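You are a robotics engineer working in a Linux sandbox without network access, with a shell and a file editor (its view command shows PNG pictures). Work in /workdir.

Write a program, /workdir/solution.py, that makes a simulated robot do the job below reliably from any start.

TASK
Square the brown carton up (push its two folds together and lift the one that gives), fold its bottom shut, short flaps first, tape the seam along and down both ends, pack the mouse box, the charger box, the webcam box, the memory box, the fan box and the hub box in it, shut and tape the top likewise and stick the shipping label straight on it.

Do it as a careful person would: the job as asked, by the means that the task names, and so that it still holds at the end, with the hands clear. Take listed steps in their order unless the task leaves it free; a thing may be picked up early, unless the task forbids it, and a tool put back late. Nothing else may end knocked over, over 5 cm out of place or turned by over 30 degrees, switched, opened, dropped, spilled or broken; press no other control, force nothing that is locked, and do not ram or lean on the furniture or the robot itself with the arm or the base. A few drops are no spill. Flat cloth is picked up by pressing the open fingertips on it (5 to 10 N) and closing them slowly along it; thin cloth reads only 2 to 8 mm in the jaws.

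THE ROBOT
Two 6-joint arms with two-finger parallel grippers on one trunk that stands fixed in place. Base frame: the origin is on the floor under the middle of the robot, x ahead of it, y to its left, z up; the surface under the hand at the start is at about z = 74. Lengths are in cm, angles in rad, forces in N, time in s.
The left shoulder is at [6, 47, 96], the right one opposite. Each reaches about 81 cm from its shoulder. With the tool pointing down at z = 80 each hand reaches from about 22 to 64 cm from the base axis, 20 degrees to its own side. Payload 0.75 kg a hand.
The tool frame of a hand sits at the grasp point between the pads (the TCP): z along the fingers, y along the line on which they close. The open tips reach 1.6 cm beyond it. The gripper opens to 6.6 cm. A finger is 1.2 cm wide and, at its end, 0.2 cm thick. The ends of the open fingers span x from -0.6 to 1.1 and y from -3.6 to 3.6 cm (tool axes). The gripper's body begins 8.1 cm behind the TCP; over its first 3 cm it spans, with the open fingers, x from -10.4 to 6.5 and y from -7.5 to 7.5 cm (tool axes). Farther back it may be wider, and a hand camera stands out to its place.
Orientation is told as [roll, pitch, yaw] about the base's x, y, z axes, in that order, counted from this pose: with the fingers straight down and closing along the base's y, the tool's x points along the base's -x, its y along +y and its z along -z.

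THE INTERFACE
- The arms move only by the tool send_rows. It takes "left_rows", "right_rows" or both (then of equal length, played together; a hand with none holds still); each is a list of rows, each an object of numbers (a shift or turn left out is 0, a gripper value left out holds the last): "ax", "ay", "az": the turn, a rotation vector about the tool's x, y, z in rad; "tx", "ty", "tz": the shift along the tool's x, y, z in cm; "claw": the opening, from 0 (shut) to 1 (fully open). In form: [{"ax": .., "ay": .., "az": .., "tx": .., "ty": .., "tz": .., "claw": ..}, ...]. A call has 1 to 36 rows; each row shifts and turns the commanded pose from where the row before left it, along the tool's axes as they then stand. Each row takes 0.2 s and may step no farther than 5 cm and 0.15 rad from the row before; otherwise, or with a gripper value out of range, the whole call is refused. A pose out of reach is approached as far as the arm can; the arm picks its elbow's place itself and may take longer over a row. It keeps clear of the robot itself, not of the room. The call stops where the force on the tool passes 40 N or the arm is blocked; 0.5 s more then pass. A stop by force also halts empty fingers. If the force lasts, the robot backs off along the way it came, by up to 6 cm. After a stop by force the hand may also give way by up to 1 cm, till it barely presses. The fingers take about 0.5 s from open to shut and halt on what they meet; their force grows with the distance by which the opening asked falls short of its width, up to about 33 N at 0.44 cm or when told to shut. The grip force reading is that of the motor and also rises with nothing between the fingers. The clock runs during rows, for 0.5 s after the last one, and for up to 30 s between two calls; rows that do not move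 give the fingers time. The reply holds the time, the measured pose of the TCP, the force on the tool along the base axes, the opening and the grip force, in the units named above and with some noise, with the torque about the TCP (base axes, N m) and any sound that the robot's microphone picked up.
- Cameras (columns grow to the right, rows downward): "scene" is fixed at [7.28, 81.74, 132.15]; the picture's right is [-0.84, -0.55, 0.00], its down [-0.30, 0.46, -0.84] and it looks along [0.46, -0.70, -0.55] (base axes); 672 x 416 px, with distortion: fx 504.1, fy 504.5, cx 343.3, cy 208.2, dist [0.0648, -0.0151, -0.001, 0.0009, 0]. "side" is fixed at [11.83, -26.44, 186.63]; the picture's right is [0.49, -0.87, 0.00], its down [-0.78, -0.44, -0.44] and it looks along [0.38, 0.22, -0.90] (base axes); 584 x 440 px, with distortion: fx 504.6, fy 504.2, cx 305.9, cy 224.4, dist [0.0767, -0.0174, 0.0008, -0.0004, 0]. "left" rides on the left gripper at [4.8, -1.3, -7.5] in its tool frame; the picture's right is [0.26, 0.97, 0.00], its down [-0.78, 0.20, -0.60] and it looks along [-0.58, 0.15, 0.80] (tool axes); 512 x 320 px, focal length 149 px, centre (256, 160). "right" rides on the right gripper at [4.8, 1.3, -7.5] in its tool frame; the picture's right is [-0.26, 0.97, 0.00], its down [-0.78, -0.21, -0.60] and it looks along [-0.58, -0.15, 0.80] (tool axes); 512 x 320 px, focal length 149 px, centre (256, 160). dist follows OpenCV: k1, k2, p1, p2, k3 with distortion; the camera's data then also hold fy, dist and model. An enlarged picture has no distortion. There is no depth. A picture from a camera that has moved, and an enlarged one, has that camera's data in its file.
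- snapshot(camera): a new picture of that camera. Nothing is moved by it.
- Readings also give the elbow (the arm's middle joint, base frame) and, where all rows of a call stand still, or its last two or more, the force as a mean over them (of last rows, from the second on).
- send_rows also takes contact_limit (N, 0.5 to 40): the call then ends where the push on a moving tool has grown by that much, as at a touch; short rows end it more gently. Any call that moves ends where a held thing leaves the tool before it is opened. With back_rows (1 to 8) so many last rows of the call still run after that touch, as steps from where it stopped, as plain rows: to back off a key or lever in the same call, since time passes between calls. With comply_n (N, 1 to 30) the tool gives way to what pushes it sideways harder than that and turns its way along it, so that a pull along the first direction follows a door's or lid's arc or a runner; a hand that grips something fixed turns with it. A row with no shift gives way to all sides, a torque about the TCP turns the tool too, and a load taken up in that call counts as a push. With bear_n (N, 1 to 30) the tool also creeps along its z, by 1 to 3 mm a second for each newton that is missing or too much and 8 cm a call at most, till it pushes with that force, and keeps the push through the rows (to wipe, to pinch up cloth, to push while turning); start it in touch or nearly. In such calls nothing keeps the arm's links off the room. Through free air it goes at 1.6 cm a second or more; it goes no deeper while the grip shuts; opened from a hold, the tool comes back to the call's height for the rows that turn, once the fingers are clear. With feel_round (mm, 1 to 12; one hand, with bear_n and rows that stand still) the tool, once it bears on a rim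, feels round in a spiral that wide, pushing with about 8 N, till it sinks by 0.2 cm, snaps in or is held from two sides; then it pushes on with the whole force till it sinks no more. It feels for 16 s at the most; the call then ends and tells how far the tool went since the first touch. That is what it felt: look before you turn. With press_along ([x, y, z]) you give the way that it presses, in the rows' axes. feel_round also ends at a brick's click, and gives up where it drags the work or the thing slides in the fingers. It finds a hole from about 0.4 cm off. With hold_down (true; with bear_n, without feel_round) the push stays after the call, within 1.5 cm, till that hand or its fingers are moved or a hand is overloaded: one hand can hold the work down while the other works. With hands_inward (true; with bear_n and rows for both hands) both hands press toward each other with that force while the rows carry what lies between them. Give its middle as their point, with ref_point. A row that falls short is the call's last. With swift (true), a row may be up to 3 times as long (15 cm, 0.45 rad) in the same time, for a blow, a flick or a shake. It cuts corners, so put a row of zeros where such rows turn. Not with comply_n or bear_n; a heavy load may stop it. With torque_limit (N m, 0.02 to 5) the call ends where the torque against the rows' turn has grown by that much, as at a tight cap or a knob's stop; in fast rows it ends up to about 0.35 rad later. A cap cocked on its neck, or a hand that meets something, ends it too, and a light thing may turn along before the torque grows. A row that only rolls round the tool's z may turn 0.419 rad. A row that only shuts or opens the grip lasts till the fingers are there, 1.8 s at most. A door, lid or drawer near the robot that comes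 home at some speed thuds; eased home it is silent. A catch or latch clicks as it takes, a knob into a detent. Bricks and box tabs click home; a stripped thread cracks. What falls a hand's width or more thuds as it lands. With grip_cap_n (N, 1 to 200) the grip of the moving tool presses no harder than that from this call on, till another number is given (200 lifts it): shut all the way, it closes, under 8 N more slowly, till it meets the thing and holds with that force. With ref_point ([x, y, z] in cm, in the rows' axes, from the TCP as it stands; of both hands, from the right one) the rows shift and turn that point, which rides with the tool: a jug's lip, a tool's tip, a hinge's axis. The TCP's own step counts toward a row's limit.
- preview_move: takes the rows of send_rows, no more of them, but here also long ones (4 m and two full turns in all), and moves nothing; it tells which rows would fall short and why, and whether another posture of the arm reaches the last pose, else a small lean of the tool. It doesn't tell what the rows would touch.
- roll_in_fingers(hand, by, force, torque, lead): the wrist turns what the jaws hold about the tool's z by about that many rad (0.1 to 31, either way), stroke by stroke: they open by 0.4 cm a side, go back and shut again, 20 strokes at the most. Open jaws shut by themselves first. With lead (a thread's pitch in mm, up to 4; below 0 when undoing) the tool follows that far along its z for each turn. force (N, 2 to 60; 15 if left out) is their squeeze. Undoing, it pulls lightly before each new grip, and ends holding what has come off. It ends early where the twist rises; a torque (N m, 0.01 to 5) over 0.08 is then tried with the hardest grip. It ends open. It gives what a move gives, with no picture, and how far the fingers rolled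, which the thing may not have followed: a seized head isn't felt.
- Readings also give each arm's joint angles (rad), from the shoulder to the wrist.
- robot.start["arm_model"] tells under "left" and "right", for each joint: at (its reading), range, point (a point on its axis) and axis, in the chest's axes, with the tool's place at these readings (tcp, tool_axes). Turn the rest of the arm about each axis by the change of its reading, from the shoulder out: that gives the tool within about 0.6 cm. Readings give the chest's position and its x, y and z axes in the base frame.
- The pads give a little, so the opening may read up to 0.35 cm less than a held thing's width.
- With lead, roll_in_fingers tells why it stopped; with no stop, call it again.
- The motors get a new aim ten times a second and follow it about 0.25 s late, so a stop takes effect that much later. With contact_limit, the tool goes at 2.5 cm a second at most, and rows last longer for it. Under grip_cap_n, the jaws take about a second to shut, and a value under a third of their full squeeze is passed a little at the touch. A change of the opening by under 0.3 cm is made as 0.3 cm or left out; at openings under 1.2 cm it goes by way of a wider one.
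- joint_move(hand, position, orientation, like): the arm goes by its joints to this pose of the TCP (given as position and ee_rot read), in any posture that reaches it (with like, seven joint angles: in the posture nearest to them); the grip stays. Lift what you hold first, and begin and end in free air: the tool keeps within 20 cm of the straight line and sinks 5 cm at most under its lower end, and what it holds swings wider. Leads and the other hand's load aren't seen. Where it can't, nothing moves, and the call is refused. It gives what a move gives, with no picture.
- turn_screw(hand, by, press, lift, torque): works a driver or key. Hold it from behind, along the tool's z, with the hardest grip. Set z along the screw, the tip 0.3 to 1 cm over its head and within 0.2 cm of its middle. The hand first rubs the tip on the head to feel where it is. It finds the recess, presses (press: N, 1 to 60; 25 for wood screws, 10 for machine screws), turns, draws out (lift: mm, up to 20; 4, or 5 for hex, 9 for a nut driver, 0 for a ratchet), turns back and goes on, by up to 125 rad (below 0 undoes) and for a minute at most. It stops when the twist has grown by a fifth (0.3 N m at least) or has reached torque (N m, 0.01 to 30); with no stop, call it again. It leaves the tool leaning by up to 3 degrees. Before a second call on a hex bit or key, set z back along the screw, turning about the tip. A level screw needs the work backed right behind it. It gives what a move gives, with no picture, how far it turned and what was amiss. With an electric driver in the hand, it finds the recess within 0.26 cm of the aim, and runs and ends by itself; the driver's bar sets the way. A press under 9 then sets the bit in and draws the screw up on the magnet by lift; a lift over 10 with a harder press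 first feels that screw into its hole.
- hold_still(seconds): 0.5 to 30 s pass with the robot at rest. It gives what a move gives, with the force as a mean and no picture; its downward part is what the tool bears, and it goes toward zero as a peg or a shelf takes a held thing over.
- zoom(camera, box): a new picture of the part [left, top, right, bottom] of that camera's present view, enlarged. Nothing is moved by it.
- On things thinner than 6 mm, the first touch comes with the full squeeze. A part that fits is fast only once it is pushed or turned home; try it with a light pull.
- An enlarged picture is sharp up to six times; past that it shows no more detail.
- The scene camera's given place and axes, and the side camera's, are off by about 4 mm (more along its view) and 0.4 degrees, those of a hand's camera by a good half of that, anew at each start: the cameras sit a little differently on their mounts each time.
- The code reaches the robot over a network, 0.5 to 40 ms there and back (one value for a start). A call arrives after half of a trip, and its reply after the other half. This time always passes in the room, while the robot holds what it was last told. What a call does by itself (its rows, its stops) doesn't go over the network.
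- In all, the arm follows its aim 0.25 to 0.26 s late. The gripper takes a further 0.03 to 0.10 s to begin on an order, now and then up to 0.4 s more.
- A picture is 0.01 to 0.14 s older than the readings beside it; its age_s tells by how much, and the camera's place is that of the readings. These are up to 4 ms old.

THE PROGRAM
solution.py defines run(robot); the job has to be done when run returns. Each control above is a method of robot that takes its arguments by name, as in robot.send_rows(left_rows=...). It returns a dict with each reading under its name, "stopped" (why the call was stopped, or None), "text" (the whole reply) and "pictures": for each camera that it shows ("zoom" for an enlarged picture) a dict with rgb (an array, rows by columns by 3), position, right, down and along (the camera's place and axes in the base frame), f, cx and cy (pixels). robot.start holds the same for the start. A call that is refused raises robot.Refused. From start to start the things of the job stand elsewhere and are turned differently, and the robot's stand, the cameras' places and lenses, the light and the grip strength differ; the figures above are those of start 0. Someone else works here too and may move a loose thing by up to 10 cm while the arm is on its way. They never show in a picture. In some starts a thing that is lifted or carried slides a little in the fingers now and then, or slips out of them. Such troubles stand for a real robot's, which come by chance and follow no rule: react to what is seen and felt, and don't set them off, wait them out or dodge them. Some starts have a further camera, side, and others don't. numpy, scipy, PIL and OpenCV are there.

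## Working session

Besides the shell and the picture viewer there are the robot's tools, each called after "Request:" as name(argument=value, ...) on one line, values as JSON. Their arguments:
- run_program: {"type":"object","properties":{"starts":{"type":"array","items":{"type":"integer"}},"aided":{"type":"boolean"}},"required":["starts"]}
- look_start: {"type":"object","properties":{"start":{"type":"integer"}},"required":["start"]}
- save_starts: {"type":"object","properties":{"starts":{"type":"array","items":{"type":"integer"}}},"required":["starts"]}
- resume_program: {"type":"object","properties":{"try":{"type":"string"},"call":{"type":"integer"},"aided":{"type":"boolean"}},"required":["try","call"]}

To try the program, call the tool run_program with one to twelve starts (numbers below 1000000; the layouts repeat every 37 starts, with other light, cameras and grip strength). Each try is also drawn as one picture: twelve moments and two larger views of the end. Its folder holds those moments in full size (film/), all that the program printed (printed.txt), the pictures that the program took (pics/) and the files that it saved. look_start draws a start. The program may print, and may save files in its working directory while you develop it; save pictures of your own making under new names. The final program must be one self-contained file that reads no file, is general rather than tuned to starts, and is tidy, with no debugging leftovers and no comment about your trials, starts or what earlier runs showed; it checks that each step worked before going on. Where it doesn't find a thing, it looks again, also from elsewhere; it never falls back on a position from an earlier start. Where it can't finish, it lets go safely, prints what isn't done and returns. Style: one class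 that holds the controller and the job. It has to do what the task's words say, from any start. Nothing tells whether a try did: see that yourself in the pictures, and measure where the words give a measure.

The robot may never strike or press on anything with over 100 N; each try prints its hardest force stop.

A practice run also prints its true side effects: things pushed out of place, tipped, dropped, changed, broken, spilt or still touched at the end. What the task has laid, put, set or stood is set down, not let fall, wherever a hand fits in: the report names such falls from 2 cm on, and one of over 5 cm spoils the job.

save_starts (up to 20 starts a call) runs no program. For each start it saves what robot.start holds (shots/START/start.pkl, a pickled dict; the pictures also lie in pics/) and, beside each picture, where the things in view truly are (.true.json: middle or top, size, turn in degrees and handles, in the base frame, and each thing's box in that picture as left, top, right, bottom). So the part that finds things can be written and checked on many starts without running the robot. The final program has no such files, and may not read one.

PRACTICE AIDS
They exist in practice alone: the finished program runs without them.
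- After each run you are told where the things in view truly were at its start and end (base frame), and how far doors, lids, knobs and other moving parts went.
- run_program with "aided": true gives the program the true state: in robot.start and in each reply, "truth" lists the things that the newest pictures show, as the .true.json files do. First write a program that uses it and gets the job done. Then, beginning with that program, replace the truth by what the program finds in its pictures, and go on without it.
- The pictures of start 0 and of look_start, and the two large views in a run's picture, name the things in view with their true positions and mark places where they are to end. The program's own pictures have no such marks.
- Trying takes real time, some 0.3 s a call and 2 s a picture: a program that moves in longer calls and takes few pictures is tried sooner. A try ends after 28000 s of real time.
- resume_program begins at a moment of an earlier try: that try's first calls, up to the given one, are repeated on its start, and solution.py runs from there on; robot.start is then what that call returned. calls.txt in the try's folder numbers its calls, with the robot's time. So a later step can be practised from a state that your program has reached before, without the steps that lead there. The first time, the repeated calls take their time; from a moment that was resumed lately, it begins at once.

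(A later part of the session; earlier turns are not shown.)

Request:
run_program(starts=[310,313,315,317,321,324,329,336,342,345,434,457], aided=true)

```text
start 310: the program ran to its end; ended at 1302 s after 879 calls; force stops 0; side effects: none; picture: runs/142_start310/film.png
truly, at the start (base frame, cm): brown carton middle [47.0, 4.5, 74.2], turned -83.0 degrees; mouse box middle [38.3, 47.8, 75.9], turned 64.0 degrees; brown carton inside top [42.6, 4.0, 82.3], turned -83.0 degrees; charger box middle [60.6, 35.9, 75.7], turned -113.0 degrees; webcam box middle [57.0, 26.3, 76.3], turned -121.0 degrees; memory box middle [46.4, 36.6, 75.0], turned 88.0 degrees; fan box middle [43.7, 20.8, 75.2], turned -85.0 degrees; hub box middle [35.7, 27.0, 75.2], turned -25.0 degrees; shipping label middle [59.3, -50.2, 81.5], turned -117.0 degrees; brown carton back bottom flap middle [39.8, -12.5, 75.1], turned to 0.0 degrees (shut 90.0, open 0.0); brown carton front bottom flap middle [37.9, 3.4, 74.2], turned to 0.0 degrees (shut 90.0, open 0.0); brown carton left bottom flap middle [38.0, 6.5, 74.8], turned to 0.0 degrees (shut 90.0, open 0.0); brown carton back wall middle [48.8, -11.4, 75.1], turned to 178.0 degrees (shut 90.0, open 0.0); brown carton left wall middle [46.7, 7.5, 74.8], turned to 2.0 degrees (shut 90.0, open 0.0); brown carton back top flap middle [57.9, -10.4, 75.1], turned to 0.0 degrees (shut 90.0, open 0.0); brown carton front top flap middle [56.1, 5.5, 74.2], turned to 0.0 degrees (shut 90.0, open 0.0)
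truly, at the end (base frame, cm): brown carton middle [37.6, -13.5, 79.2], turned 179.0 degrees; mouse box middle [37.7, -8.5, 76.2], turned 179.0 degrees; brown carton inside top [37.8, -5.3, 74.8], turned 179.0 degrees; charger box middle [37.7, -8.1, 79.8], turned -1.0 degrees; webcam box middle [38.1, -0.1, 77.0], turned 86.0 degrees; memory box middle [31.5, -6.4, 75.7], turned 177.0 degrees; fan box middle [44.8, -9.5, 75.9], turned -91.0 degrees; hub box middle [43.9, -2.3, 75.9], turned 0.0 degrees; shipping label middle [38.1, -9.4, 84.5], turned -91.0 degrees; red tape gun middle [44.0, -31.3, 76.9], turned -6.0 degrees; label feeder middle [61.6, -51.4, 77.7], turned -117.0 degrees
truly, parts that move: brown carton back bottom flap turns from 90 (shut) to 0 (open) degrees: 0 at the start, -3.4 to 90.3 on the way, 90 at the end; brown carton front bottom flap turns from 90 (shut) to 0 (open) degrees: 0 at the start, -0.8 to 90.3 on the way, 90 at the end; brown carton left bottom flap turns from 90 (shut) to 0 (open) degrees: 0 at the start, 0 to 142.4 on the way, 89.7 at the end; brown carton back wall turns from 90 (shut) to 0 (open) degrees: 178 at the start, 45 to 178 on the way, 89.3 at the end; brown carton left wall turns from 90 (shut) to 0 (open) degrees: 2 at the start, 2 to 100 on the way, 90.7 at the end; brown carton back top flap turns from 90 (shut) to 0 (open) degrees: 0 at the start, -151 to 90.3 on the way, 90.2 at the end; brown carton front top flap turns from 90 (shut) to 0 (open) degrees: 0 at the start, -150.8 to 90.3 on the way, 90.2 at the end; brown carton left top flap turns from 90 (shut) to 0 (open) degrees: 0 at the start, 0 to 143.2 on the way, 89.9 at the end
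Trouble: the arm stopped short (stopped in row 8 (left hand): the held thing left the tool; the commanded pose is now the measured one)

start 313: the program ran to its end; ended at 1266 s after 906 calls; force stops 0; side effects: none; picture: runs/142_start313/film.png
truly, at the start (base frame, cm): brown carton middle [38.0, 1.4, 74.2], turned -70.0 degrees; mouse box middle [41.7, 23.3, 75.9], turned 121.0 degrees; brown carton inside top [33.8, -0.1, 82.3], turned -70.0 degrees; charger box middle [51.3, 36.1, 75.7], turned -39.0 degrees; webcam box middle [57.0, 5.4, 76.3], turned -175.0 degrees; memory box middle [59.5, 19.9, 75.0], turned -35.0 degrees; fan box middle [73.7, 28.0, 75.2], turned 95.0 degrees; hub box middle [61.5, 42.3, 75.2], turned -169.0 degrees; shipping label middle [57.7, -50.2, 81.5], turned -95.0 degrees; brown carton front bottom flap middle [29.4, -1.6, 74.2], turned to 0.0 degrees (shut 90.0, open 0.0); brown carton left bottom flap middle [28.8, 1.3, 74.8], turned to 0.0 degrees (shut 90.0, open 0.0); brown carton back bottom flap middle [34.8, -16.7, 75.1], turned to 0.0 degrees (shut 90.0, open 0.0); brown carton left wall middle [37.0, 4.3, 74.8], turned to 2.0 degrees (shut 90.0, open 0.0); brown carton back wall middle [43.4, -13.6, 75.1], turned to 178.0 degrees (shut 90.0, open 0.0); brown carton front top flap middle [46.6, 4.5, 74.2], turned to 0.0 degrees (shut 90.0, open 0.0); brown carton left top flap middle [45.3, 7.2, 74.8], turned to 0.0 degrees (shut 90.0, open 0.0)
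truly, at the end (base frame, cm): brown carton middle [37.7, -13.3, 79.2], turned 180.0 degrees; mouse box middle [37.7, -8.3, 76.2], turned 180.0 degrees; brown carton inside top [37.8, -5.1, 74.8], turned 180.0 degrees; charger box middle [38.1, -7.7, 79.8], turned 0.0 degrees; webcam box middle [38.2, 0.2, 77.0], turned 88.0 degrees; memory box middle [31.5, -6.6, 75.7], turned 0.0 degrees; fan box middle [44.9, -9.1, 75.9], turned 180.0 degrees; hub box middle [44.0, -2.0, 75.9], turned 1.0 degrees; shipping label middle [37.9, -8.8, 84.5], turned -88.0 degrees; red tape gun middle [44.2, -33.7, 76.9], turned 3.0 degrees; label feeder middle [60.3, -50.4, 77.7], turned -95.0 degrees
truly, parts that move: brown carton front bottom flap turns from 90 (shut) to 0 (open) degrees: 0 at the start, -1 to 90.3 on the way, 90 at the end; brown carton left bottom flap turns from 90 (shut) to 0 (open) degrees: 0 at the start, 0 to 142.1 on the way, 89.7 at the end; brown carton back bottom flap turns from 90 (shut) to 0 (open) degrees: 0 at the start, -2.5 to 90.3 on the way, 90 at the end; brown carton left wall turns from 90 (shut) to 0 (open) degrees: 2 at the start, 2 to 99.9 on the way, 90.1 at the end; brown carton back wall turns from 90 (shut) to 0 (open) degrees: 178 at the start, 45 to 178 on the way, 89.9 at the end; brown carton front top flap turns from 90 (shut) to 0 (open) degrees: 0 at the start, -155.9 to 90.3 on the way, 90.2 at the end; brown carton left top flap turns from 90 (shut) to 0 (open) degrees: 0 at the start, 0 to 144.2 on the way, 89.9 at the end; brown carton back top flap turns from 90 (shut) to 0 (open) degrees: 0 at the start, -151.4 to 90.3 on the way, 90.1 at the end
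Trouble: the arm stopped short (stopped in row 3 (left hand): the held thing left the tool; the commanded pose is now the measured one)

start 315: the program ran to its end; ended at 1263 s after 869 calls; force stops 0; side effects: none; picture: runs/142_start315/film.png
truly, at the start (base frame, cm): brown carton middle [29.0, 15.2, 74.2], turned -82.0 degrees; mouse box middle [58.6, 12.4, 75.9], turned 23.0 degrees; brown carton inside top [24.6, 14.6, 82.3], turned -82.0 degrees; charger box middle [38.5, 45.0, 75.7], turned 37.0 degrees; webcam box middle [52.2, -2.4, 76.3], turned -170.0 degrees; memory box middle [55.6, 53.1, 75.0], turned -70.0 degrees; fan box middle [41.4, 32.0, 75.2], turned 136.0 degrees; hub box middle [58.3, 42.4, 75.2], turned -130.0 degrees; shipping label middle [43.7, -37.6, 81.5], turned -109.0 degrees; brown carton back wall middle [31.1, -0.7, 75.1], turned to 178.0 degrees (shut 90.0, open 0.0); brown carton back bottom flap middle [22.1, -1.9, 75.1], turned to 0.0 degrees (shut 90.0, open 0.0); brown carton back top flap middle [40.2, 0.5, 75.1], turned to 0.0 degrees (shut 90.0, open 0.0); brown carton front bottom flap middle [19.9, 14.0, 74.2], turned to 0.0 degrees (shut 90.0, open 0.0); brown carton left wall middle [28.6, 18.2, 74.8], turned to 2.0 degrees (shut 90.0, open 0.0); brown carton left bottom flap middle [19.9, 17.0, 74.8], turned to 0.0 degrees (shut 90.0, open 0.0); brown carton front top flap middle [38.1, 16.4, 74.2], turned to 0.0 degrees (shut 90.0, open 0.0)
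truly, at the end (base frame, cm): brown carton middle [36.9, -12.1, 79.2], turned 178.0 degrees; mouse box middle [37.1, -7.0, 76.2], turned 178.0 degrees; brown carton inside top [37.1, -3.9, 74.8], turned 178.0 degrees; charger box middle [37.1, -6.4, 79.8], turned 178.0 degrees; webcam box middle [37.6, 1.4, 77.0], turned 86.0 degrees; memory box middle [30.8, -5.2, 75.7], turned -3.0 degrees; fan box middle [44.1, -8.3, 75.9], turned 178.0 degrees; hub box middle [42.8, -0.7, 75.9], turned -4.0 degrees; shipping label middle [37.1, -8.2, 84.5], turned -92.0 degrees; label feeder middle [46.2, -38.4, 77.7], turned -109.0 degrees
truly, parts that move: brown carton back wall turns from 90 (shut) to 0 (open) degrees: 178 at the start, 45 to 178 on the way, 89.4 at the end; brown carton back bottom flap turns from 90 (shut) to 0 (open) degrees: 0 at the start, -2.5 to 90.3 on the way, 90 at the end; brown carton back top flap turns from 90 (shut) to 0 (open) degrees: 0 at the start, -150.6 to 90.3 on the way, 90.2 at the end; brown carton front bottom flap turns from 90 (shut) to 0 (open) degrees: 0 at the start, -1.2 to 90.3 on the way, 90 at the end; brown carton left wall turns from 90 (shut) to 0 (open) degrees: 2 at the start, 2 to 97.4 on the way, 90.6 at the end; brown carton left bottom flap turns from 90 (shut) to 0 (open) degrees: 0 at the start, 0 to 143.2 on the way, 89.7 at the end; brown carton front top flap turns from 90 (shut) to 0 (open) degrees: 0 at the start, -153.3 to 90.3 on the way, 90.2 at the end; brown carton left top flap turns from 90 (shut) to 0 (open) degrees: 0 at the start, 0 to 145.6 on the way, 89.9 at the end
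Trouble: the arm stopped short (stopped in row 3 (left hand): the held thing left the tool; the commanded pose is now the measured one)

start 317: the program ran to its end; ended at 1302 s after 887 calls; force stops 0; side effects: none; picture: runs/142_start317/film.png
truly, at the start (base frame, cm): brown carton middle [41.9, 10.7, 74.2], turned -77.0 degrees; mouse box middle [39.5, 31.9, 75.9], turned -16.0 degrees; brown carton inside top [37.5, 9.7, 82.3], turned -77.0 degrees; charger box middle [38.0, 44.1, 75.7], turned -176.0 degrees; webcam box middle [62.2, 36.6, 76.3], turned -172.0 degrees; memory box middle [57.4, 47.3, 75.0], turned -39.0 degrees; fan box middle [30.2, 32.5, 75.2], turned 97.0 degrees; hub box middle [57.3, 20.4, 75.2], turned -128.0 degrees; shipping label middle [62.7, -38.5, 81.5], turned -101.0 degrees; brown carton back bottom flap middle [36.5, -6.9, 75.1], turned to 0.0 degrees (shut 90.0, open 0.0); brown carton front bottom flap middle [33.0, 8.7, 74.2], turned to 0.0 degrees (shut 90.0, open 0.0); brown carton left bottom flap middle [32.7, 11.7, 74.8], turned to 0.0 degrees (shut 90.0, open 0.0); brown carton right bottom flap middle [37.6, -9.7, 74.5], turned to -0.0 degrees (shut 90.0, open 0.0); brown carton left top flap middle [49.7, 15.6, 74.8], turned to 0.0 degrees (shut 90.0, open 0.0); brown carton left wall middle [41.2, 13.7, 74.8], turned to 2.0 degrees (shut 90.0, open 0.0); brown carton back wall middle [45.4, -4.8, 75.1], turned to 178.0 degrees (shut 90.0, open 0.0)
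truly, at the end (base frame, cm): brown carton middle [37.2, -12.5, 79.2], turned 178.0 degrees; mouse box middle [37.5, -7.5, 76.2], turned -2.0 degrees; brown carton inside top [37.5, -4.3, 74.8], turned 178.0 degrees; charger box middle [37.6, -7.0, 79.8], turned -3.0 degrees; webcam box middle [38.1, 1.1, 76.8], turned 87.0 degrees; memory box middle [31.1, -5.8, 75.7], turned -2.0 degrees; fan box middle [44.5, -8.6, 75.9], turned -90.0 degrees; hub box middle [43.6, -1.2, 75.9], turned -1.0 degrees; shipping label middle [37.6, -8.5, 84.5], turned -92.0 degrees
truly, parts that move: brown carton back bottom flap turns from 90 (shut) to 0 (open) degrees: 0 at the start, -3.4 to 90.3 on the way, 90 at the end; brown carton front bottom flap turns from 90 (shut) to 0 (open) degrees: 0 at the start, -1 to 90.3 on the way, 90 at the end; brown carton left bottom flap turns from 90 (shut) to 0 (open) degrees: 0 at the start, 0 to 143.2 on the way, 89.7 at the end; brown carton right bottom flap turns from 90 (shut) to 0 (open) degrees: -0 at the start, -0 to 141.5 on the way, 89.7 at the end; brown carton left top flap turns from 90 (shut) to 0 (open) degrees: 0 at the start, 0 to 146.1 on the way, 89.9 at the end; brown carton left wall turns from 90 (shut) to 0 (open) degrees: 2 at the start, 2 to 99.1 on the way, 90.8 at the end; brown carton back wall turns from 90 (shut) to 0 (open) degrees: 178 at the start, 45 to 178 on the way, 89.2 at the end; brown carton back top flap turns from 90 (shut) to 0 (open) degrees: 0 at the start, -151 to 90.3 on the way, 90.2 at the end

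start 321: the program ran to its end; ended at 1269 s after 860 calls; force stops 0; side effects: none; picture: runs/142_start321/film.png
truly, at the start (base frame, cm): mouse box middle [32.9, 21.8, 75.9], turned -117.0 degrees; brown carton inside top [44.1, 1.6, 82.3], turned -126.0 degrees; charger box middle [50.4, 19.6, 75.7], turned 179.0 degrees; webcam box middle [43.9, 42.6, 76.3], turned 122.0 degrees; memory box middle [49.4, 32.9, 75.0], turned 66.0 degrees; fan box middle [31.1, 32.1, 75.2], turned 94.0 degrees; hub box middle [68.3, 30.4, 75.2], turned 167.0 degrees; shipping label middle [59.0, -46.9, 81.5], turned -102.0 degrees; brown carton back bottom flap middle [30.9, -8.5, 75.1], turned to 0.0 degrees (shut 90.0, open 0.0); brown carton right bottom flap middle [29.4, -11.2, 74.5], turned to -0.0 degrees (shut 90.0, open 0.0); brown carton back wall middle [38.2, -14.0, 75.1], turned to 178.0 degrees (shut 90.0, open 0.0); brown carton front bottom flap middle [40.4, 4.3, 74.2], turned to 0.0 degrees (shut 90.0, open 0.0); brown carton left bottom flap middle [42.5, 6.5, 74.8], turned to 0.0 degrees (shut 90.0, open 0.0); brown carton back top flap middle [45.6, -19.4, 75.1], turned to 0.0 degrees (shut 90.0, open 0.0); brown carton left wall middle [49.5, 1.3, 74.8], turned to 2.0 degrees (shut 90.0, open 0.0); brown carton front top flap middle [55.1, -6.5, 74.2], turned to 0.0 degrees (shut 90.0, open 0.0)
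truly, at the end (base frame, cm): brown carton middle [36.7, -12.4, 79.2], turned 178.0 degrees; mouse box middle [36.7, -7.4, 76.2], turned -3.0 degrees; brown carton inside top [37.1, -4.3, 74.8], turned 178.0 degrees; charger box middle [37.0, -6.9, 79.8], turned -3.0 degrees; webcam box middle [37.8, 1.1, 76.8], turned -94.0 degrees; memory box middle [30.9, -5.6, 75.7], turned 177.0 degrees; fan box middle [43.7, -8.3, 75.9], turned -95.0 degrees; hub box middle [43.1, -1.2, 75.9], turned 175.0 degrees; shipping label middle [37.3, -8.1, 84.5], turned -91.0 degrees; red tape gun middle [47.9, -30.4, 76.9], turned 3.0 degrees; label feeder middle [61.6, -47.4, 77.7], turned -102.0 degrees
truly, parts that move: brown carton back bottom flap turns from 90 (shut) to 0 (open) degrees: 0 at the start, -3.2 to 90.3 on the way, 90 at the end; brown carton right bottom flap turns from 90 (shut) to 0 (open) degrees: -0 at the start, -0 to 142 on the way, 89.7 at the end; brown carton back wall turns from 90 (shut) to 0 (open) degrees: 178 at the start, 45 to 178 on the way, 89.4 at the end; brown carton front bottom flap turns from 90 (shut) to 0 (open) degrees: 0 at the start, -1.3 to 90.3 on the way, 90 at the end; brown carton left bottom flap turns from 90 (shut) to 0 (open) degrees: 0 at the start, 0 to 142.6 on the way, 89.7 at the end; brown carton back top flap turns from 90 (shut) to 0 (open) degrees: 0 at the start, -152.7 to 90.3 on the way, 90.2 at the end; brown carton left wall turns from 90 (shut) to 0 (open) degrees: 2 at the start, 2 to 100.5 on the way, 90.6 at the end; brown carton front top flap turns from 90 (shut) to 0 (open) degrees: 0 at the start, -152.4 to 90.3 on the way, 90.2 at the end

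start 324: the program ran to its end; ended at 1335 s after 937 calls; force stops 0; side effects: none; picture: runs/142_start324/film.png
truly, at the start (base frame, cm): brown carton middle [47.4, 8.8, 74.2], turned -98.0 degrees; mouse box middle [40.0, 28.1, 75.9], turned -119.0 degrees; brown carton inside top [42.9, 9.4, 82.3], turned -98.0 degrees; charger box middle [29.3, 25.0, 75.7], turned 173.0 degrees; webcam box middle [64.3, 20.5, 76.3], turned 125.0 degrees; memory box middle [31.8, 48.2, 75.0], turned -36.0 degrees; fan box middle [64.6, 10.6, 75.2], turned 151.0 degrees; hub box middle [54.6, 27.8, 75.2], turned -88.0 degrees; shipping label middle [63.7, -44.0, 81.5], turned -117.0 degrees; brown carton left bottom flap middle [39.1, 12.9, 74.8], turned to 0.0 degrees (shut 90.0, open 0.0); brown carton front bottom flap middle [38.3, 10.0, 74.2], turned to 0.0 degrees (shut 90.0, open 0.0); brown carton back bottom flap middle [36.1, -5.8, 75.1], turned to 0.0 degrees (shut 90.0, open 0.0); brown carton left wall middle [47.8, 11.8, 74.8], turned to 2.0 degrees (shut 90.0, open 0.0); brown carton back wall middle [45.2, -7.1, 75.1], turned to 178.0 degrees (shut 90.0, open 0.0); brown carton left top flap middle [56.4, 10.6, 74.8], turned to 0.0 degrees (shut 90.0, open 0.0); brown carton front top flap middle [56.4, 7.5, 74.2], turned to 0.0 degrees (shut 90.0, open 0.0)
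truly, at the end (base frame, cm): brown carton middle [36.9, -12.4, 79.2], turned 178.0 degrees; mouse box middle [37.1, -7.4, 76.2], turned -2.0 degrees; brown carton inside top [37.1, -4.3, 74.8], turned 178.0 degrees; charger box middle [36.9, -6.8, 79.8], turned 178.0 degrees; webcam box middle [37.5, 1.1, 77.0], turned -93.0 degrees; memory box middle [30.6, -5.7, 75.7], turned -3.0 degrees; fan box middle [43.9, -8.1, 75.9], turned -92.0 degrees; hub box middle [42.8, -0.9, 75.9], turned -3.0 degrees; shipping label middle [37.5, -8.3, 84.5], turned -92.0 degrees; red tape gun middle [42.0, -27.1, 76.9], turned 2.0 degrees
truly, parts that move: brown carton left bottom flap turns from 90 (shut) to 0 (open) degrees: 0 at the start, -0.1 to 142.8 on the way, 89.7 at the end; brown carton front bottom flap turns from 90 (shut) to 0 (open) degrees: 0 at the start, -1.5 to 90.3 on the way, 90 at the end; brown carton back bottom flap turns from 90 (shut) to 0 (open) degrees: 0 at the start, -3.2 to 90.3 on the way, 90 at the end; brown carton left wall turns from 90 (shut) to 0 (open) degrees: 2 at the start, 2 to 98.3 on the way, 91 at the end; brown carton back wall turns from 90 (shut) to 0 (open) degrees: 178 at the start, 45 to 178 on the way, 89 at the end; brown carton left top flap turns from 90 (shut) to 0 (open) degrees: 0 at the start, 0 to 146.1 on the way, 89.9 at the end; brown carton front top flap turns from 90 (shut) to 0 (open) degrees: 0 at the start, -153.3 to 90.3 on the way, 90.2 at the end; brown carton back top flap turns from 90 (shut) to 0 (open) degrees: 0 at the start, -148.2 to 90.3 on the way, 90.2 at the end
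Trouble: a pose is out of reach
Trouble: the arm stopped short (stopped in row 4 (left hand): the held thing left the tool; the commanded pose is now the measured one)

start 329: the program ran to its end; ended at 1242 s after 869 calls; force stops 0; side effects: none; picture: runs/142_start329/film.png
truly, at the start (base frame, cm): brown carton middle [43.0, 3.0, 74.2], turned -90.0 degrees; mouse box middle [32.8, 34.7, 75.9], turned -63.0 degrees; brown carton inside top [38.5, 3.0, 82.3], turned -90.0 degrees; charger box middle [46.7, 23.9, 75.7], turned -116.0 degrees; webcam box middle [62.1, 9.5, 76.3], turned -88.0 degrees; memory box middle [59.5, 31.5, 75.0], turned -46.0 degrees; fan box middle [53.1, 41.4, 75.2], turned 65.0 degrees; hub box middle [57.2, 20.2, 75.2], turned 110.0 degrees; shipping label middle [53.5, -47.5, 81.5], turned -90.0 degrees; brown carton back bottom flap middle [33.9, -13.0, 75.1], turned to 0.0 degrees (shut 90.0, open 0.0); brown carton back wall middle [43.0, -13.0, 75.1], turned to 178.0 degrees (shut 90.0, open 0.0); brown carton front bottom flap middle [33.9, 3.0, 74.2], turned to 0.0 degrees (shut 90.0, open 0.0); brown carton left bottom flap middle [34.3, 6.0, 74.8], turned to 0.0 degrees (shut 90.0, open 0.0); brown carton left wall middle [43.0, 6.0, 74.8], turned to 2.0 degrees (shut 90.0, open 0.0); brown carton back top flap middle [52.1, -13.0, 75.1], turned to 0.0 degrees (shut 90.0, open 0.0); brown carton front top flap middle [52.1, 3.0, 74.2], turned to 0.0 degrees (shut 90.0, open 0.0)
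truly, at the end (base frame, cm): brown carton middle [37.4, -13.0, 79.2], turned 180.0 degrees; mouse box middle [37.3, -7.7, 76.2], turned 0.0 degrees; brown carton inside top [37.4, -4.8, 74.8], turned 180.0 degrees; charger box middle [37.5, -7.2, 79.8], turned 0.0 degrees; webcam box middle [38.0, 0.6, 76.8], turned 89.0 degrees; memory box middle [31.0, -6.3, 75.7], turned 0.0 degrees; fan box middle [44.5, -8.8, 75.9], turned 92.0 degrees; hub box middle [43.5, -1.6, 75.9], turned -3.0 degrees; shipping label middle [37.3, -9.0, 84.5], turned -88.0 degrees; label feeder middle [56.1, -47.5, 77.7], turned -90.0 degrees; red tape gun middle [44.9, -32.3, 76.9], turned -1.0 degrees
truly, parts that move: brown carton back bottom flap turns from 90 (shut) to 0 (open) degrees: 0 at the start, -3.3 to 90.3 on the way, 90 at the end; brown carton back wall turns from 90 (shut) to 0 (open) degrees: 178 at the start, 45 to 178 on the way, 89.2 at the end; brown carton front bottom flap turns from 90 (shut) to 0 (open) degrees: 0 at the start, -1.4 to 90.3 on the way, 90 at the end; brown carton left bottom flap turns from 90 (shut) to 0 (open) degrees: 0 at the start, -0.7 to 142.8 on the way, 89.7 at the end; brown carton left wall turns from 90 (shut) to 0 (open) degrees: 2 at the start, 2 to 98.6 on the way, 90.8 at the end; brown carton back top flap turns from 90 (shut) to 0 (open) degrees: 0 at the start, -149.5 to 90.3 on the way, 90.2 at the end; brown carton front top flap turns from 90 (shut) to 0 (open) degrees: 0 at the start, -153.8 to 90.3 on the way, 90.2 at the end; brown carton left top flap turns from 90 (shut) to 0 (open) degrees: 0 at the start, 0 to 146.1 on the way, 89.9 at the end
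Trouble: the arm stopped short (stopped in row 3 (left hand): the held thing left the tool; the commanded pose is now the measured one)

start 336: the program ran to its end; ended at 1277 s after 854 calls; force stops 0; side effects: none; picture: runs/142_start336/film.png
truly, at the start (base frame, cm): brown carton middle [42.5, 5.9, 74.2], turned -77.0 degrees; mouse box middle [42.3, 24.4, 75.9], turned 79.0 degrees; brown carton inside top [38.2, 4.9, 82.3], turned -77.0 degrees; charger box middle [55.9, 46.9, 75.7], turned 85.0 degrees; webcam box middle [59.0, 33.6, 76.3], turned 60.0 degrees; memory box middle [46.5, 37.8, 75.0], turned -180.0 degrees; fan box middle [57.5, 20.2, 75.2], turned -49.0 degrees; hub box middle [35.9, 35.6, 75.2], turned -171.0 degrees; shipping label middle [61.4, -43.8, 81.5], turned -104.0 degrees; brown carton front bottom flap middle [33.6, 3.8, 74.2], turned to 0.0 degrees (shut 90.0, open 0.0); brown carton left bottom flap middle [33.3, 6.9, 74.8], turned to 0.0 degrees (shut 90.0, open 0.0); brown carton back bottom flap middle [37.2, -11.7, 75.1], turned to 0.0 degrees (shut 90.0, open 0.0); brown carton left wall middle [41.9, 8.8, 74.8], turned to 2.0 degrees (shut 90.0, open 0.0); brown carton back wall middle [46.1, -9.7, 75.1], turned to 178.0 degrees (shut 90.0, open 0.0); brown carton left top flap middle [50.4, 10.8, 74.8], turned to 0.0 degrees (shut 90.0, open 0.0); brown carton front top flap middle [51.4, 7.9, 74.2], turned to 0.0 degrees (shut 90.0, open 0.0)
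truly, at the end (base frame, cm): brown carton middle [37.5, -12.8, 79.2], turned 178.0 degrees; mouse box middle [37.6, -7.7, 76.2], turned 178.0 degrees; charger box middle [37.9, -7.3, 79.8], turned -2.0 degrees; webcam box middle [38.1, 0.7, 77.0], turned -94.0 degrees; memory box middle [31.5, -5.8, 75.7], turned -2.0 degrees; fan box middle [44.5, -8.8, 75.9], turned -2.0 degrees; hub box middle [44.1, -1.4, 75.9], turned -3.0 degrees; shipping label middle [38.2, -8.7, 84.5], turned -92.0 degrees
truly, parts that move: brown carton front bottom flap turns from 90 (shut) to 0 (open) degrees: 0 at the start, -1.6 to 90.3 on the way, 90 at the end; brown carton left bottom flap turns from 90 (shut) to 0 (open) degrees: 0 at the start, 0 to 142.9 on the way, 89.7 at the end; brown carton back bottom flap turns from 90 (shut) to 0 (open) degrees: 0 at the start, -3.5 to 90.3 on the way, 90 at the end; brown carton left wall turns from 90 (shut) to 0 (open) degrees: 2 at the start, 2 to 120.4 on the way, 90.7 at the end; brown carton back wall turns from 90 (shut) to 0 (open) degrees: 178 at the start, 45 to 178 on the way, 89.3 at the end; brown carton left top flap turns from 90 (shut) to 0 (open) degrees: 0 at the start, -1.4 to 145.1 on the way, 89.9 at the end; brown carton front top flap turns from 90 (shut) to 0 (open) degrees: 0 at the start, -152 to 90.3 on the way, 90.2 at the end; brown carton back top flap turns from 90 (shut) to 0 (open) degrees: 0 at the start, -151.6 to 90.3 on the way, 90.2 at the end

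start 342: the program ran to its end; ended at 1219 s after 839 calls; force stops 0; side effects: none; picture: runs/142_start342/film.png
truly, at the start (base frame, cm): brown carton middle [40.9, 15.3, 74.2], turned -82.0 degrees; mouse box middle [39.3, 37.3, 75.9], turned 123.0 degrees; brown carton inside top [36.5, 14.7, 82.3], turned -82.0 degrees; charger box middle [37.7, 55.3, 75.7], turned -169.0 degrees; webcam box middle [62.6, 10.4, 76.3], turned -96.0 degrees; memory box middle [67.7, 36.6, 75.0], turned -47.0 degrees; fan box middle [51.7, 38.1, 75.2], turned -90.0 degrees; hub box middle [54.6, 57.9, 75.2], turned 49.0 degrees; shipping label middle [47.3, -32.7, 81.5], turned -85.0 degrees; brown carton back bottom flap middle [34.0, -1.8, 75.1], turned to 0.0 degrees (shut 90.0, open 0.0); brown carton front bottom flap middle [31.9, 14.1, 74.2], turned to 0.0 degrees (shut 90.0, open 0.0); brown carton left bottom flap middle [31.9, 17.1, 74.8], turned to 0.0 degrees (shut 90.0, open 0.0); brown carton back wall middle [43.1, -0.6, 75.1], turned to 178.0 degrees (shut 90.0, open 0.0); brown carton left wall middle [40.5, 18.2, 74.8], turned to 2.0 degrees (shut 90.0, open 0.0); brown carton back top flap middle [52.1, 0.6, 75.1], turned to 0.0 degrees (shut 90.0, open 0.0); brown carton front top flap middle [50.0, 16.5, 74.2], turned to 0.0 degrees (shut 90.0, open 0.0)
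truly, at the end (base frame, cm): brown carton middle [37.6, -11.7, 79.2], turned 179.0 degrees; mouse box middle [37.9, -6.7, 76.2], turned 178.0 degrees; brown carton inside top [37.8, -3.5, 74.8], turned 179.0 degrees; charger box middle [37.7, -6.4, 79.8], turned -2.0 degrees; webcam box middle [38.0, 1.9, 77.0], turned 89.0 degrees; memory box middle [31.6, -5.1, 75.7], turned -3.0 degrees; fan box middle [45.0, -7.9, 75.9], turned -5.0 degrees; hub box middle [43.8, -0.6, 75.9], turned -7.0 degrees; shipping label middle [37.9, -7.3, 84.5], turned -91.0 degrees; label feeder middle [49.9, -32.4, 77.7], turned -85.0 degrees
truly, parts that move: brown carton back bottom flap turns from 90 (shut) to 0 (open) degrees: 0 at the start, -2.9 to 90.3 on the way, 90 at the end; brown carton front bottom flap turns from 90 (shut) to 0 (open) degrees: 0 at the start, -0.2 to 90.3 on the way, 90 at the end; brown carton left bottom flap turns from 90 (shut) to 0 (open) degrees: 0 at the start, 0 to 142.6 on the way, 89.7 at the end; brown carton back wall turns from 90 (shut) to 0 (open) degrees: 178 at the start, 45 to 178 on the way, 89.9 at the end; brown carton left wall turns from 90 (shut) to 0 (open) degrees: 2 at the start, 2 to 97.5 on the way, 90.1 at the end; brown carton back top flap turns from 90 (shut) to 0 (open) degrees: 0 at the start, -151.2 to 90.3 on the way, 90.2 at the end; brown carton front top flap turns from 90 (shut) to 0 (open) degrees: 0 at the start, -150.8 to 90.3 on the way, 90.2 at the end; brown carton left top flap turns from 90 (shut) to 0 (open) degrees: 0 at the start, 0 to 142.5 on the way, 89.9 at the end

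start 345: the program ran to its end; ended at 1284 s after 869 calls; force stops 0; side effects: none; picture: runs/142_start345/film.png
truly, at the start (base frame, cm): brown carton middle [42.7, 14.2, 74.2], turned -79.0 degrees; mouse box middle [45.2, 34.8, 75.9], turned -5.0 degrees; brown carton inside top [38.3, 13.4, 82.3], turned -79.0 degrees; charger box middle [37.0, 39.4, 75.7], turned 168.0 degrees; webcam box middle [60.9, 26.9, 76.3], turned 173.0 degrees; memory box middle [56.4, 44.4, 75.0], turned 91.0 degrees; fan box middle [64.3, 8.5, 75.2], turned 72.0 degrees; hub box middle [50.3, 56.2, 75.2], turned 157.0 degrees; shipping label middle [57.4, -37.9, 81.5], turned -97.0 degrees; brown carton back bottom flap middle [36.8, -3.2, 75.1], turned to 0.0 degrees (shut 90.0, open 0.0); brown carton back wall middle [45.8, -1.5, 75.1], turned to 178.0 degrees (shut 90.0, open 0.0); brown carton front bottom flap middle [33.7, 12.5, 74.2], turned to 0.0 degrees (shut 90.0, open 0.0); brown carton left bottom flap middle [33.6, 15.5, 74.8], turned to 0.0 degrees (shut 90.0, open 0.0); brown carton back top flap middle [54.7, 0.3, 75.1], turned to 0.0 degrees (shut 90.0, open 0.0); brown carton left wall middle [42.1, 17.2, 74.8], turned to 2.0 degrees (shut 90.0, open 0.0); red tape gun middle [46.1, -21.1, 76.9], turned -5.0 degrees
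truly, at the end (base frame, cm): brown carton middle [36.6, -12.1, 79.2], turned 179.0 degrees; mouse box middle [36.7, -7.0, 76.2], turned 179.0 degrees; brown carton inside top [36.8, -3.9, 74.8], turned 179.0 degrees; charger box middle [37.0, -6.4, 79.8], turned 178.0 degrees; webcam box middle [37.2, 1.5, 77.0], turned 87.0 degrees; memory box middle [30.6, -5.0, 75.7], turned -1.0 degrees; fan box middle [43.7, -7.8, 75.9], turned -180.0 degrees; hub box middle [43.0, -0.8, 75.9], turned 174.0 degrees; shipping label middle [37.0, -8.1, 84.5], turned -91.0 degrees
truly, parts that move: brown carton back bottom flap turns from 90 (shut) to 0 (open) degrees: 0 at the start, -2.2 to 90.3 on the way, 90 at the end; brown carton back wall turns from 90 (shut) to 0 (open) degrees: 178 at the start, 45 to 178 on the way, 88.6 at the end; brown carton front bottom flap turns from 90 (shut) to 0 (open) degrees: 0 at the start, -1 to 90.3 on the way, 90 at the end; brown carton left bottom flap turns from 90 (shut) to 0 (open) degrees: 0 at the start, 0 to 142.6 on the way, 89.7 at the end; brown carton back top flap turns from 90 (shut) to 0 (open) degrees: 0 at the start, -149.9 to 90.3 on the way, 90.2 at the end; brown carton left wall turns from 90 (shut) to 0 (open) degrees: 2 at the start, 2 to 98.3 on the way, 91.4 at the end; brown carton left top flap turns from 90 (shut) to 0 (open) degrees: 0 at the start, 0 to 146 on the way, 89.9 at the end; brown carton front top flap turns from 90 (shut) to 0 (open) degrees: 0 at the start, -150.9 to 90.3 on the way, 90.2 at the end

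start 434: the program ran to its end; ended at 948 s after 671 calls; force stops 1, the hardest at 40 N; side effects: none; picture: runs/142_start434/film.png
truly, at the start (base frame, cm): brown carton middle [48.2, 15.3, 74.2], turned -78.0 degrees; mouse box middle [43.1, 37.3, 75.9], turned -93.0 degrees; brown carton inside top [43.8, 14.4, 82.3], turned -78.0 degrees; charger box middle [50.4, 46.7, 75.7], turned 59.0 degrees; webcam box middle [46.0, 56.5, 76.3], turned 66.0 degrees; memory box middle [67.8, 45.5, 75.0], turned 128.0 degrees; fan box middle [59.8, 35.7, 75.2], turned 112.0 degrees; hub box middle [65.3, 21.3, 75.2], turned -141.0 degrees; shipping label middle [54.1, -37.0, 81.5], turned -103.0 degrees; brown carton back bottom flap middle [42.7, -2.3, 75.1], turned to 0.0 degrees (shut 90.0, open 0.0); brown carton right bottom flap middle [43.8, -5.1, 74.5], turned to -0.0 degrees (shut 90.0, open 0.0); brown carton front bottom flap middle [39.3, 13.4, 74.2], turned to 0.0 degrees (shut 90.0, open 0.0); brown carton left bottom flap middle [39.0, 16.4, 74.8], turned to 0.0 degrees (shut 90.0, open 0.0); brown carton back wall middle [51.6, -0.3, 75.1], turned to 178.0 degrees (shut 90.0, open 0.0); brown carton right wall middle [52.3, -3.2, 74.5], turned to 2.0 degrees (shut 90.0, open 0.0); brown carton left wall middle [47.5, 18.3, 74.8], turned to 2.0 degrees (shut 90.0, open 0.0)
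truly, at the end (base frame, cm): brown carton middle [37.7, -0.3, 79.2], turned -180.0 degrees; mouse box middle [43.1, 37.3, 75.9], turned -93.0 degrees; brown carton inside top [37.7, 7.9, 74.8], turned -180.0 degrees; charger box middle [50.4, 46.7, 75.7], turned 59.0 degrees; webcam box middle [48.4, 64.2, 76.3], turned 67.0 degrees; memory box middle [31.0, 6.3, 75.7], turned -180.0 degrees; fan box middle [44.8, 4.3, 75.9], turned 180.0 degrees; hub box middle [43.6, 11.4, 75.9], turned -3.0 degrees; shipping label middle [54.1, -37.0, 81.5], turned -103.0 degrees; brown carton back top flap middle [37.9, 20.1, 84.5], turned to -87.9 degrees (shut 90.0, open 0.0); label feeder middle [56.6, -37.6, 77.7], turned -103.0 degrees
truly, parts that move: brown carton back bottom flap turns from 90 (shut) to 0 (open) degrees: 0 at the start, -2.6 to 90.3 on the way, 90 at the end; brown carton right bottom flap turns from 90 (shut) to 0 (open) degrees: -0 at the start, -0 to 141.5 on the way, 89.8 at the end; brown carton front bottom flap turns from 90 (shut) to 0 (open) degrees: 0 at the start, -1 to 90.3 on the way, 90.1 at the end; brown carton left bottom flap turns from 90 (shut) to 0 (open) degrees: 0 at the start, 0 to 142.7 on the way, 89.8 at the end; brown carton back wall turns from 90 (shut) to 0 (open) degrees: 178 at the start, 45 to 178 on the way, 89.1 at the end; brown carton right wall turns from 90 (shut) to 0 (open) degrees: 2 at the start, 2 to 135 on the way, 90.9 at the end; brown carton left wall turns from 90 (shut) to 0 (open) degrees: 2 at the start, 2 to 97 on the way, 90.9 at the end; brown carton left top flap turns from 90 (shut) to 0 (open) degrees: 0 at the start, 0 to 0.6 on the way, 0.6 at the end
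Trouble: the fingers do not get round the webcam box
Trouble: the fingers do not get round the webcam box
Trouble: the arm stopped short (stopped in row 1 (left hand): the force on the tool passed its limit at 40 N (the readings are from after the stop); the commanded pose is now the measured one)
Trouble: the webcam box is not in the fingers
Trouble: the fingers do not get round the webcam box
Trouble: the fingers do not get round the webcam box
Not done: pack the webcam box; pack the mouse box; pack the charger box; fold the short top flaps; push the carton to the tape gun; shut and tape the top; peel the label off; lay it on the carton; press it down; take the hands away

start 457: the program ran to its end; ended at 1815 s after 1060 calls; force stops 0; side effects: none; picture: runs/142_start457/film.png
truly, at the start (base frame, cm): brown carton middle [43.0, 13.0, 74.2], turned -90.0 degrees; mouse box middle [36.3, 51.5, 75.9], turned 82.0 degrees; brown carton inside top [38.5, 13.0, 82.3], turned -90.0 degrees; charger box middle [33.3, 34.2, 75.7], turned -180.0 degrees; webcam box middle [63.3, 13.4, 76.3], turned 50.0 degrees; memory box middle [54.4, 48.2, 75.0], turned 23.0 degrees; fan box middle [57.9, 30.4, 75.2], turned -148.0 degrees; hub box middle [66.3, 43.0, 75.2], turned 111.0 degrees; shipping label middle [53.5, -37.5, 81.5], turned -90.0 degrees; brown carton back bottom flap middle [33.9, -3.0, 75.1], turned to 0.0 degrees (shut 90.0, open 0.0); brown carton back wall middle [43.0, -3.0, 75.1], turned to 178.0 degrees (shut 90.0, open 0.0); brown carton front bottom flap middle [33.9, 13.0, 74.2], turned to 0.0 degrees (shut 90.0, open 0.0); brown carton left bottom flap middle [34.3, 16.0, 74.8], turned to 0.0 degrees (shut 90.0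, open 0.0); brown carton back top flap middle [52.1, -3.0, 75.1], turned to 0.0 degrees (shut 90.0, open 0.0); brown carton left wall middle [43.0, 16.0, 74.8], turned to 2.0 degrees (shut 90.0, open 0.0); brown carton front top flap middle [52.1, 13.0, 74.2], turned to 0.0 degrees (shut 90.0, open 0.0)
truly, at the end (base frame, cm): brown carton middle [36.9, -14.0, 79.2], turned 179.0 degrees; mouse box middle [36.7, -8.7, 76.2], turned 179.0 degrees; brown carton inside top [37.0, -5.8, 74.8], turned 179.0 degrees; charger box middle [37.1, -8.0, 79.8], turned -1.0 degrees; webcam box middle [37.5, -0.3, 76.8], turned -92.0 degrees; memory box middle [30.3, -7.3, 75.7], turned 179.0 degrees; fan box middle [43.8, -9.8, 75.9], turned 3.0 degrees; hub box middle [43.0, -2.5, 75.9], turned -180.0 degrees; shipping label middle [53.5, -37.5, 81.5], turned -90.0 degrees; label feeder middle [56.1, -37.5, 77.7], turned -90.0 degrees
truly, parts that move: brown carton back bottom flap turns from 90 (shut) to 0 (open) degrees: 0 at the start, -2.5 to 90.3 on the way, 90 at the end; brown carton back wall turns from 90 (shut) to 0 (open) degrees: 178 at the start, 45 to 178 on the way, 89.6 at the end; brown carton front bottom flap turns from 90 (shut) to 0 (open) degrees: 0 at the start, -1.1 to 90.3 on the way, 90 at the end; brown carton left bottom flap turns from 90 (shut) to 0 (open) degrees: 0 at the start, 0 to 141.8 on the way, 89.7 at the end; brown carton back top flap turns from 90 (shut) to 0 (open) degrees: 0 at the start, -151.2 to 89.6 on the way, 28.4 at the end; brown carton left wall turns from 90 (shut) to 0 (open) degrees: 2 at the start, 2 to 97.6 on the way, 90.4 at the end; brown carton front top flap turns from 90 (shut) to 0 (open) degrees: 0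 at the start, -152.3 to 90.3 on the way, 30 at the end; brown carton left top flap turns from 90 (shut) to 0 (open) degrees: 0 at the start, 0 to 144.9 on the way, 87.9 at the end
Trouble: the arm stopped short (stopped in row 5 (right hand): the held thing left the tool; the commanded pose is now the measured one)
Trouble: the gun is not to be seen
Trouble: the gun is not to be seen
Trouble: the gun is not to be seen
Trouble: the gun is not to be seen
Trouble: the gun is not to be seen
Trouble: the gun is not to be seen
Not done: shut and tape the top; peel the label off; lay it on the carton; press it down; take the hands away
```

```bash
cd /workdir; awk '/STEP 16/,0' runs/142_start457/log.txt | grep -v "spot carton" | cut -c1-190 | head -24; echo; grep -E "webcam|STEP 11|STOPPED" runs/142_start434/log.txt | cut -c1-170 | head -24; grep -E "ERROR" runs/142_start324/log.txt | cut -c1-220; for s in 317 321 336 342 345; do grep -E "ERROR|STOPPED" runs/142_start$s/log.txt | cut -c1-150; done
```

```text
STEP 16 shut and tape the top  call 671 t 996 real 1333
   697 spot gun gun [ 45.71 -21.76  76.9 ] yaw 0.7 q0.95 c0.39 moved 0.1 | err [0.51 0.34 0.  ] 0.7 tilt 0 | hover:1305 close_in:1313 grip_gun:1960
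   702 spot gun gun [ 45.63 -21.77  76.9 ] yaw 0.7 q0.92 c0.38 moved 0.1 | err [0.43 0.33 0.  ] 0.7 tilt 0 | close_in:1316 grip_gun:1960 take_gun:1994
    707 heard: thud
  STOPPED 707 stopped in row 5 (right hand): the held thing left the tool; the commanded pose is now the measured one
ERROR 16 707 RuntimeError('the arm stopped short (stopped in row 5 (right hand): the held thing left the tool; the commanded pose is now the measured one)') ['tape_seam:2129', 'run_tape:2101
RECOVER 707
   725 MISS gun gun [ 67.32 -18.47  76.9 ] yaw 141.9 q0.39 c0.32 moved 16.3 | err [0.62 0.93 0.2 ] -16.1 tilt 176 | <genexpr>:1258 spot_fallen:1259 find_fallen:1293
   725 MISS gun gun [ 50.48 -42.77  78.55] yaw -95.5 q0.40 c0.02 moved 25.1 | err [-16.22 -23.37   1.85] 106.5 tilt 176 | <genexpr>:1258 spot_fallen:1259 find_fallen:1293
   725 MISS gun gun [ 70.76 -15.39  80.34] yaw 159.1 q0.43 c0.13 moved 19.8 | err [4.06 4.01 3.64] 1.1 tilt 176 | <genexpr>:1258 spot_fallen:1259 find_fallen:1293
   725 MISS gun gun [ 52.2  -44.13  79.39] yaw 88.5 q0.59 c0.02 moved 26.5 | err [-14.5  -24.73   2.69] -69.5 tilt 176 | <genexpr>:1258 spot_fallen:1259 find_fallen:1293
   725 MISS gun gun [ 71.83 -15.83  77.7 ] yaw 158.0 q0.45 c0.14 moved 20.8 | err [5.13 3.57 1.  ] 0.0 tilt 176 | <genexpr>:1258 spot_fallen:1259 find_fallen:1293
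   725 MISS gun gun [ 60.05 -13.2   82.89] yaw -12.4 q0.36 c0.21 moved 10.0 | err [-6.65  6.2   6.19] -170.4 tilt 176 | <genexpr>:1258 spot_fallen:1259 find_fallen:1293
   725 MISS gun gun [ 64.4  -12.12  78.4 ] yaw 29.9 q0.43 c0.15 moved 14.4 | err [-2.3   7.28  1.7 ] -128.1 tilt 176 | <genexpr>:1258 spot_fallen:1259 find_fallen:1293
   725 MISS gun gun [ 65.17 -14.38  77.13] yaw 165.3 q0.36 c0.16 moved 14.5 | err [-1.53  5.02  0.43] 7.3 tilt 176 | <genexpr>:1258 spot_fallen:1259 find_fallen:1293
   727 MISS gun gun [ 53.52 -15.58  76.9 ] yaw 17.4 q0.36 c0.07 moved 3.2 | err [-13.18   3.82   0.2 ] -140.6 tilt 176 | find_fallen:1297 free_hand:2251 recover:2275
   729 MISS gun gun [ 67.35 -18.51  76.9 ] yaw 141.1 q0.43 c0.30 moved 16.3 |  | find_fallen:1297 free_hand:2251 recover:2275
   760 MISS gun gun [ 67.33 -18.64  76.9 ] yaw 140.0 q0.42 c0.34 moved 16.3 |  | <genexpr>:1258 spot_fallen:1259 find_fallen:1297
   760 MISS gun gun [58.25 -7.03 79.36] yaw -91.3 q0.35 c0.20 moved 12.9 |  | <genexpr>:1258 spot_fallen:1259 find_fallen:1297
   760 MISS gun gun [ 57.24 -17.84  79.21] yaw 33.9 q0.37 c0.14 moved 6.2 |  | <genexpr>:1258 spot_fallen:1259 find_fallen:1297
   760 MISS gun gun [ 52.01 -40.86  78.74] yaw 76.5 q0.46 c0.07 moved 23.2 |  | <genexpr>:1258 spot_fallen:1259 find_fallen:1297
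   760 MISS gun gun [ 67.39 -14.17  77.95] yaw 157.2 q0.40 c0.15 moved 16.7 |  | <genexpr>:1258 spot_fallen:1259 find_fallen:1297
   760 MISS gun gun [ 63.23 -13.61  82.76] yaw -20.6 q0.40 c0.21 moved 12.8 |  | <genexpr>:1258 spot_fallen:1259 find_fallen:1297
   760 MISS gun gun [ 66.04 -14.69  78.1 ] yaw 164.7 q0.36 c0.20 moved 15.3 |  | <genexpr>:1258 spot_fallen:1259 find_fallen:1297

   60 spot webcam webcam [46.12 56.19 76.3 ] yaw -23.2 q0.91 c0.45 moved 33.7 | err [ 0.12 -0.31  0.  ] 0.8 tilt 0 | locate:1368 survey:1381
STEP 11 pack the webcam box  call 538 t 803 real 1112
   542 MISS webcam webcam [45.74 56.67 76.3 ] yaw -23.4 q0.32 c-0.06 moved 0.7 | err [ 5.04 -8.23  0.  ] 0.6 tilt 0 | hover:1305 close_in:1313 take_box:1484
   545 spot webcam webcam [40.73 66.04 76.3 ] yaw -114.7 q0.85 c0.62 moved 11.2 | err [0.03 1.14 0.  ] -0.7 tilt 0 | hover:1305 close_in:1313 take_box:1484
   549 spot webcam webcam [40.55 66.04 76.3 ] yaw -112.8 q0.77 c0.45 moved 0.2 | err [-0.15  1.14  0.  ] 1.2 tilt 0 | hover:1305 close_in:1313 take_box:1484
   556 spot webcam webcam [40.58 66.01 76.3 ] yaw -113.2 q0.78 c0.46 moved 0.0 | err [-0.12  1.11  0.  ] 0.8 tilt 0 | close_in:1316 take_box:1484 pack:1591
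ERROR 11 557 RuntimeError('the fingers do not get round the webcam box') ['pack:1591', 'take_box:1489']
STEP 11 pack the webcam box  call 567 t 835 real 1155
   571 spot webcam webcam [40.97 66.2  76.3 ] yaw -113.0 q0.72 c0.40 moved 0.4 | err [-0.23  1.1   0.  ] 1.0 tilt 0 | hover:1305 close_in:1313 take_box:1484
   576 spot webcam webcam [41.16 66.14 76.3 ] yaw -114.2 q0.76 c0.42 moved 0.2 | err [-0.04  1.04  0.  ] -0.2 tilt 0 | close_in:1316 take_box:1484 pack:1591
ERROR 11 577 RuntimeError('the fingers do not get round the webcam box') ['pack:1591', 'take_box:1489']
STEP 11 pack the webcam box  call 587 t 858 real 1186
   591 spot webcam webcam [41.4  66.35 76.3 ] yaw -113.7 q0.69 c0.39 moved 0.3 | err [-0.1   1.15  0.  ] 0.3 tilt 0 | hover:1305 close_in:1313 take_box:1484
   596 spot webcam webcam [41.67 66.2  76.3 ] yaw -117.0 q0.72 c0.40 moved 0.3 | err [0.17 1.   0.  ] -3.0 tilt 0 | close_in:1316 take_box:1484 pack:1591
  STOPPED 598 stopped in row 1 (left hand): the force on the tool passed its limit at 40 N (the readings are from after the stop); the commanded pose is now the measured 
STEP 11 pack the webcam box  call 609 t 881 real 1210
   613 spot webcam webcam [44.26 65.87 76.3 ] yaw -113.1 q0.88 c0.51 moved 2.6 | err [-0.24  1.07  0.  ] -0.1 tilt 0 | hover:1305 close_in:1313 take_box:1484
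   617 spot webcam webcam [46.05 65.15 76.3 ] yaw -112.5 q0.87 c0.32 moved 1.9 | err [1.55 0.35 0.  ] 0.5 tilt 0 | hover:1305 close_in:1313 take_box:1484
   621 spot webcam webcam [46.04 65.19 76.3 ] yaw -112.8 q0.83 c0.30 moved 0.0 | err [1.54 0.39 0.  ] 0.2 tilt 0 | close_in:1316 take_box:1484 pack:1591
ERROR 11 623 RuntimeError('the webcam box is not in the fingers') ['pack:1591', 'take_box:1494']
STEP 11 pack the webcam box  call 632 t 904 real 1239
   636 spot webcam webcam [47.46 65.16 76.3 ] yaw -113.0 q0.85 c0.41 moved 1.4 | err [-0.24  1.06  0.  ] -0.0 tilt 0 | hover:1305 close_in:1313 take_box:1484
   641 spot webcam webcam [47.48 65.16 76.3 ] yaw -114.0 q0.82 c0.47 moved 0.0 | err [-0.22  1.06  0.  ] -1.0 tilt 0 | close_in:1316 take_box:1484 pack:1591
ERROR 11 642 RuntimeError('the fingers do not get round the webcam box') ['pack:1591', 'take_box:1489']
ERROR 1 68 RuntimeError('a pose is out of reach') ['make_room:1570', 'move_box:1561', 'take_box:1484', 'close_in:1313', 'hover:1304', 'approach:1180']
ERROR 1 165 RuntimeError('the arm stopped short (stopped in row 4 (left hand): the held thing left the tool; the commanded pose is now the measured one)') ['make_room:1570', 'move_box:1562', 'set_box_down:1511', 'approac
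```

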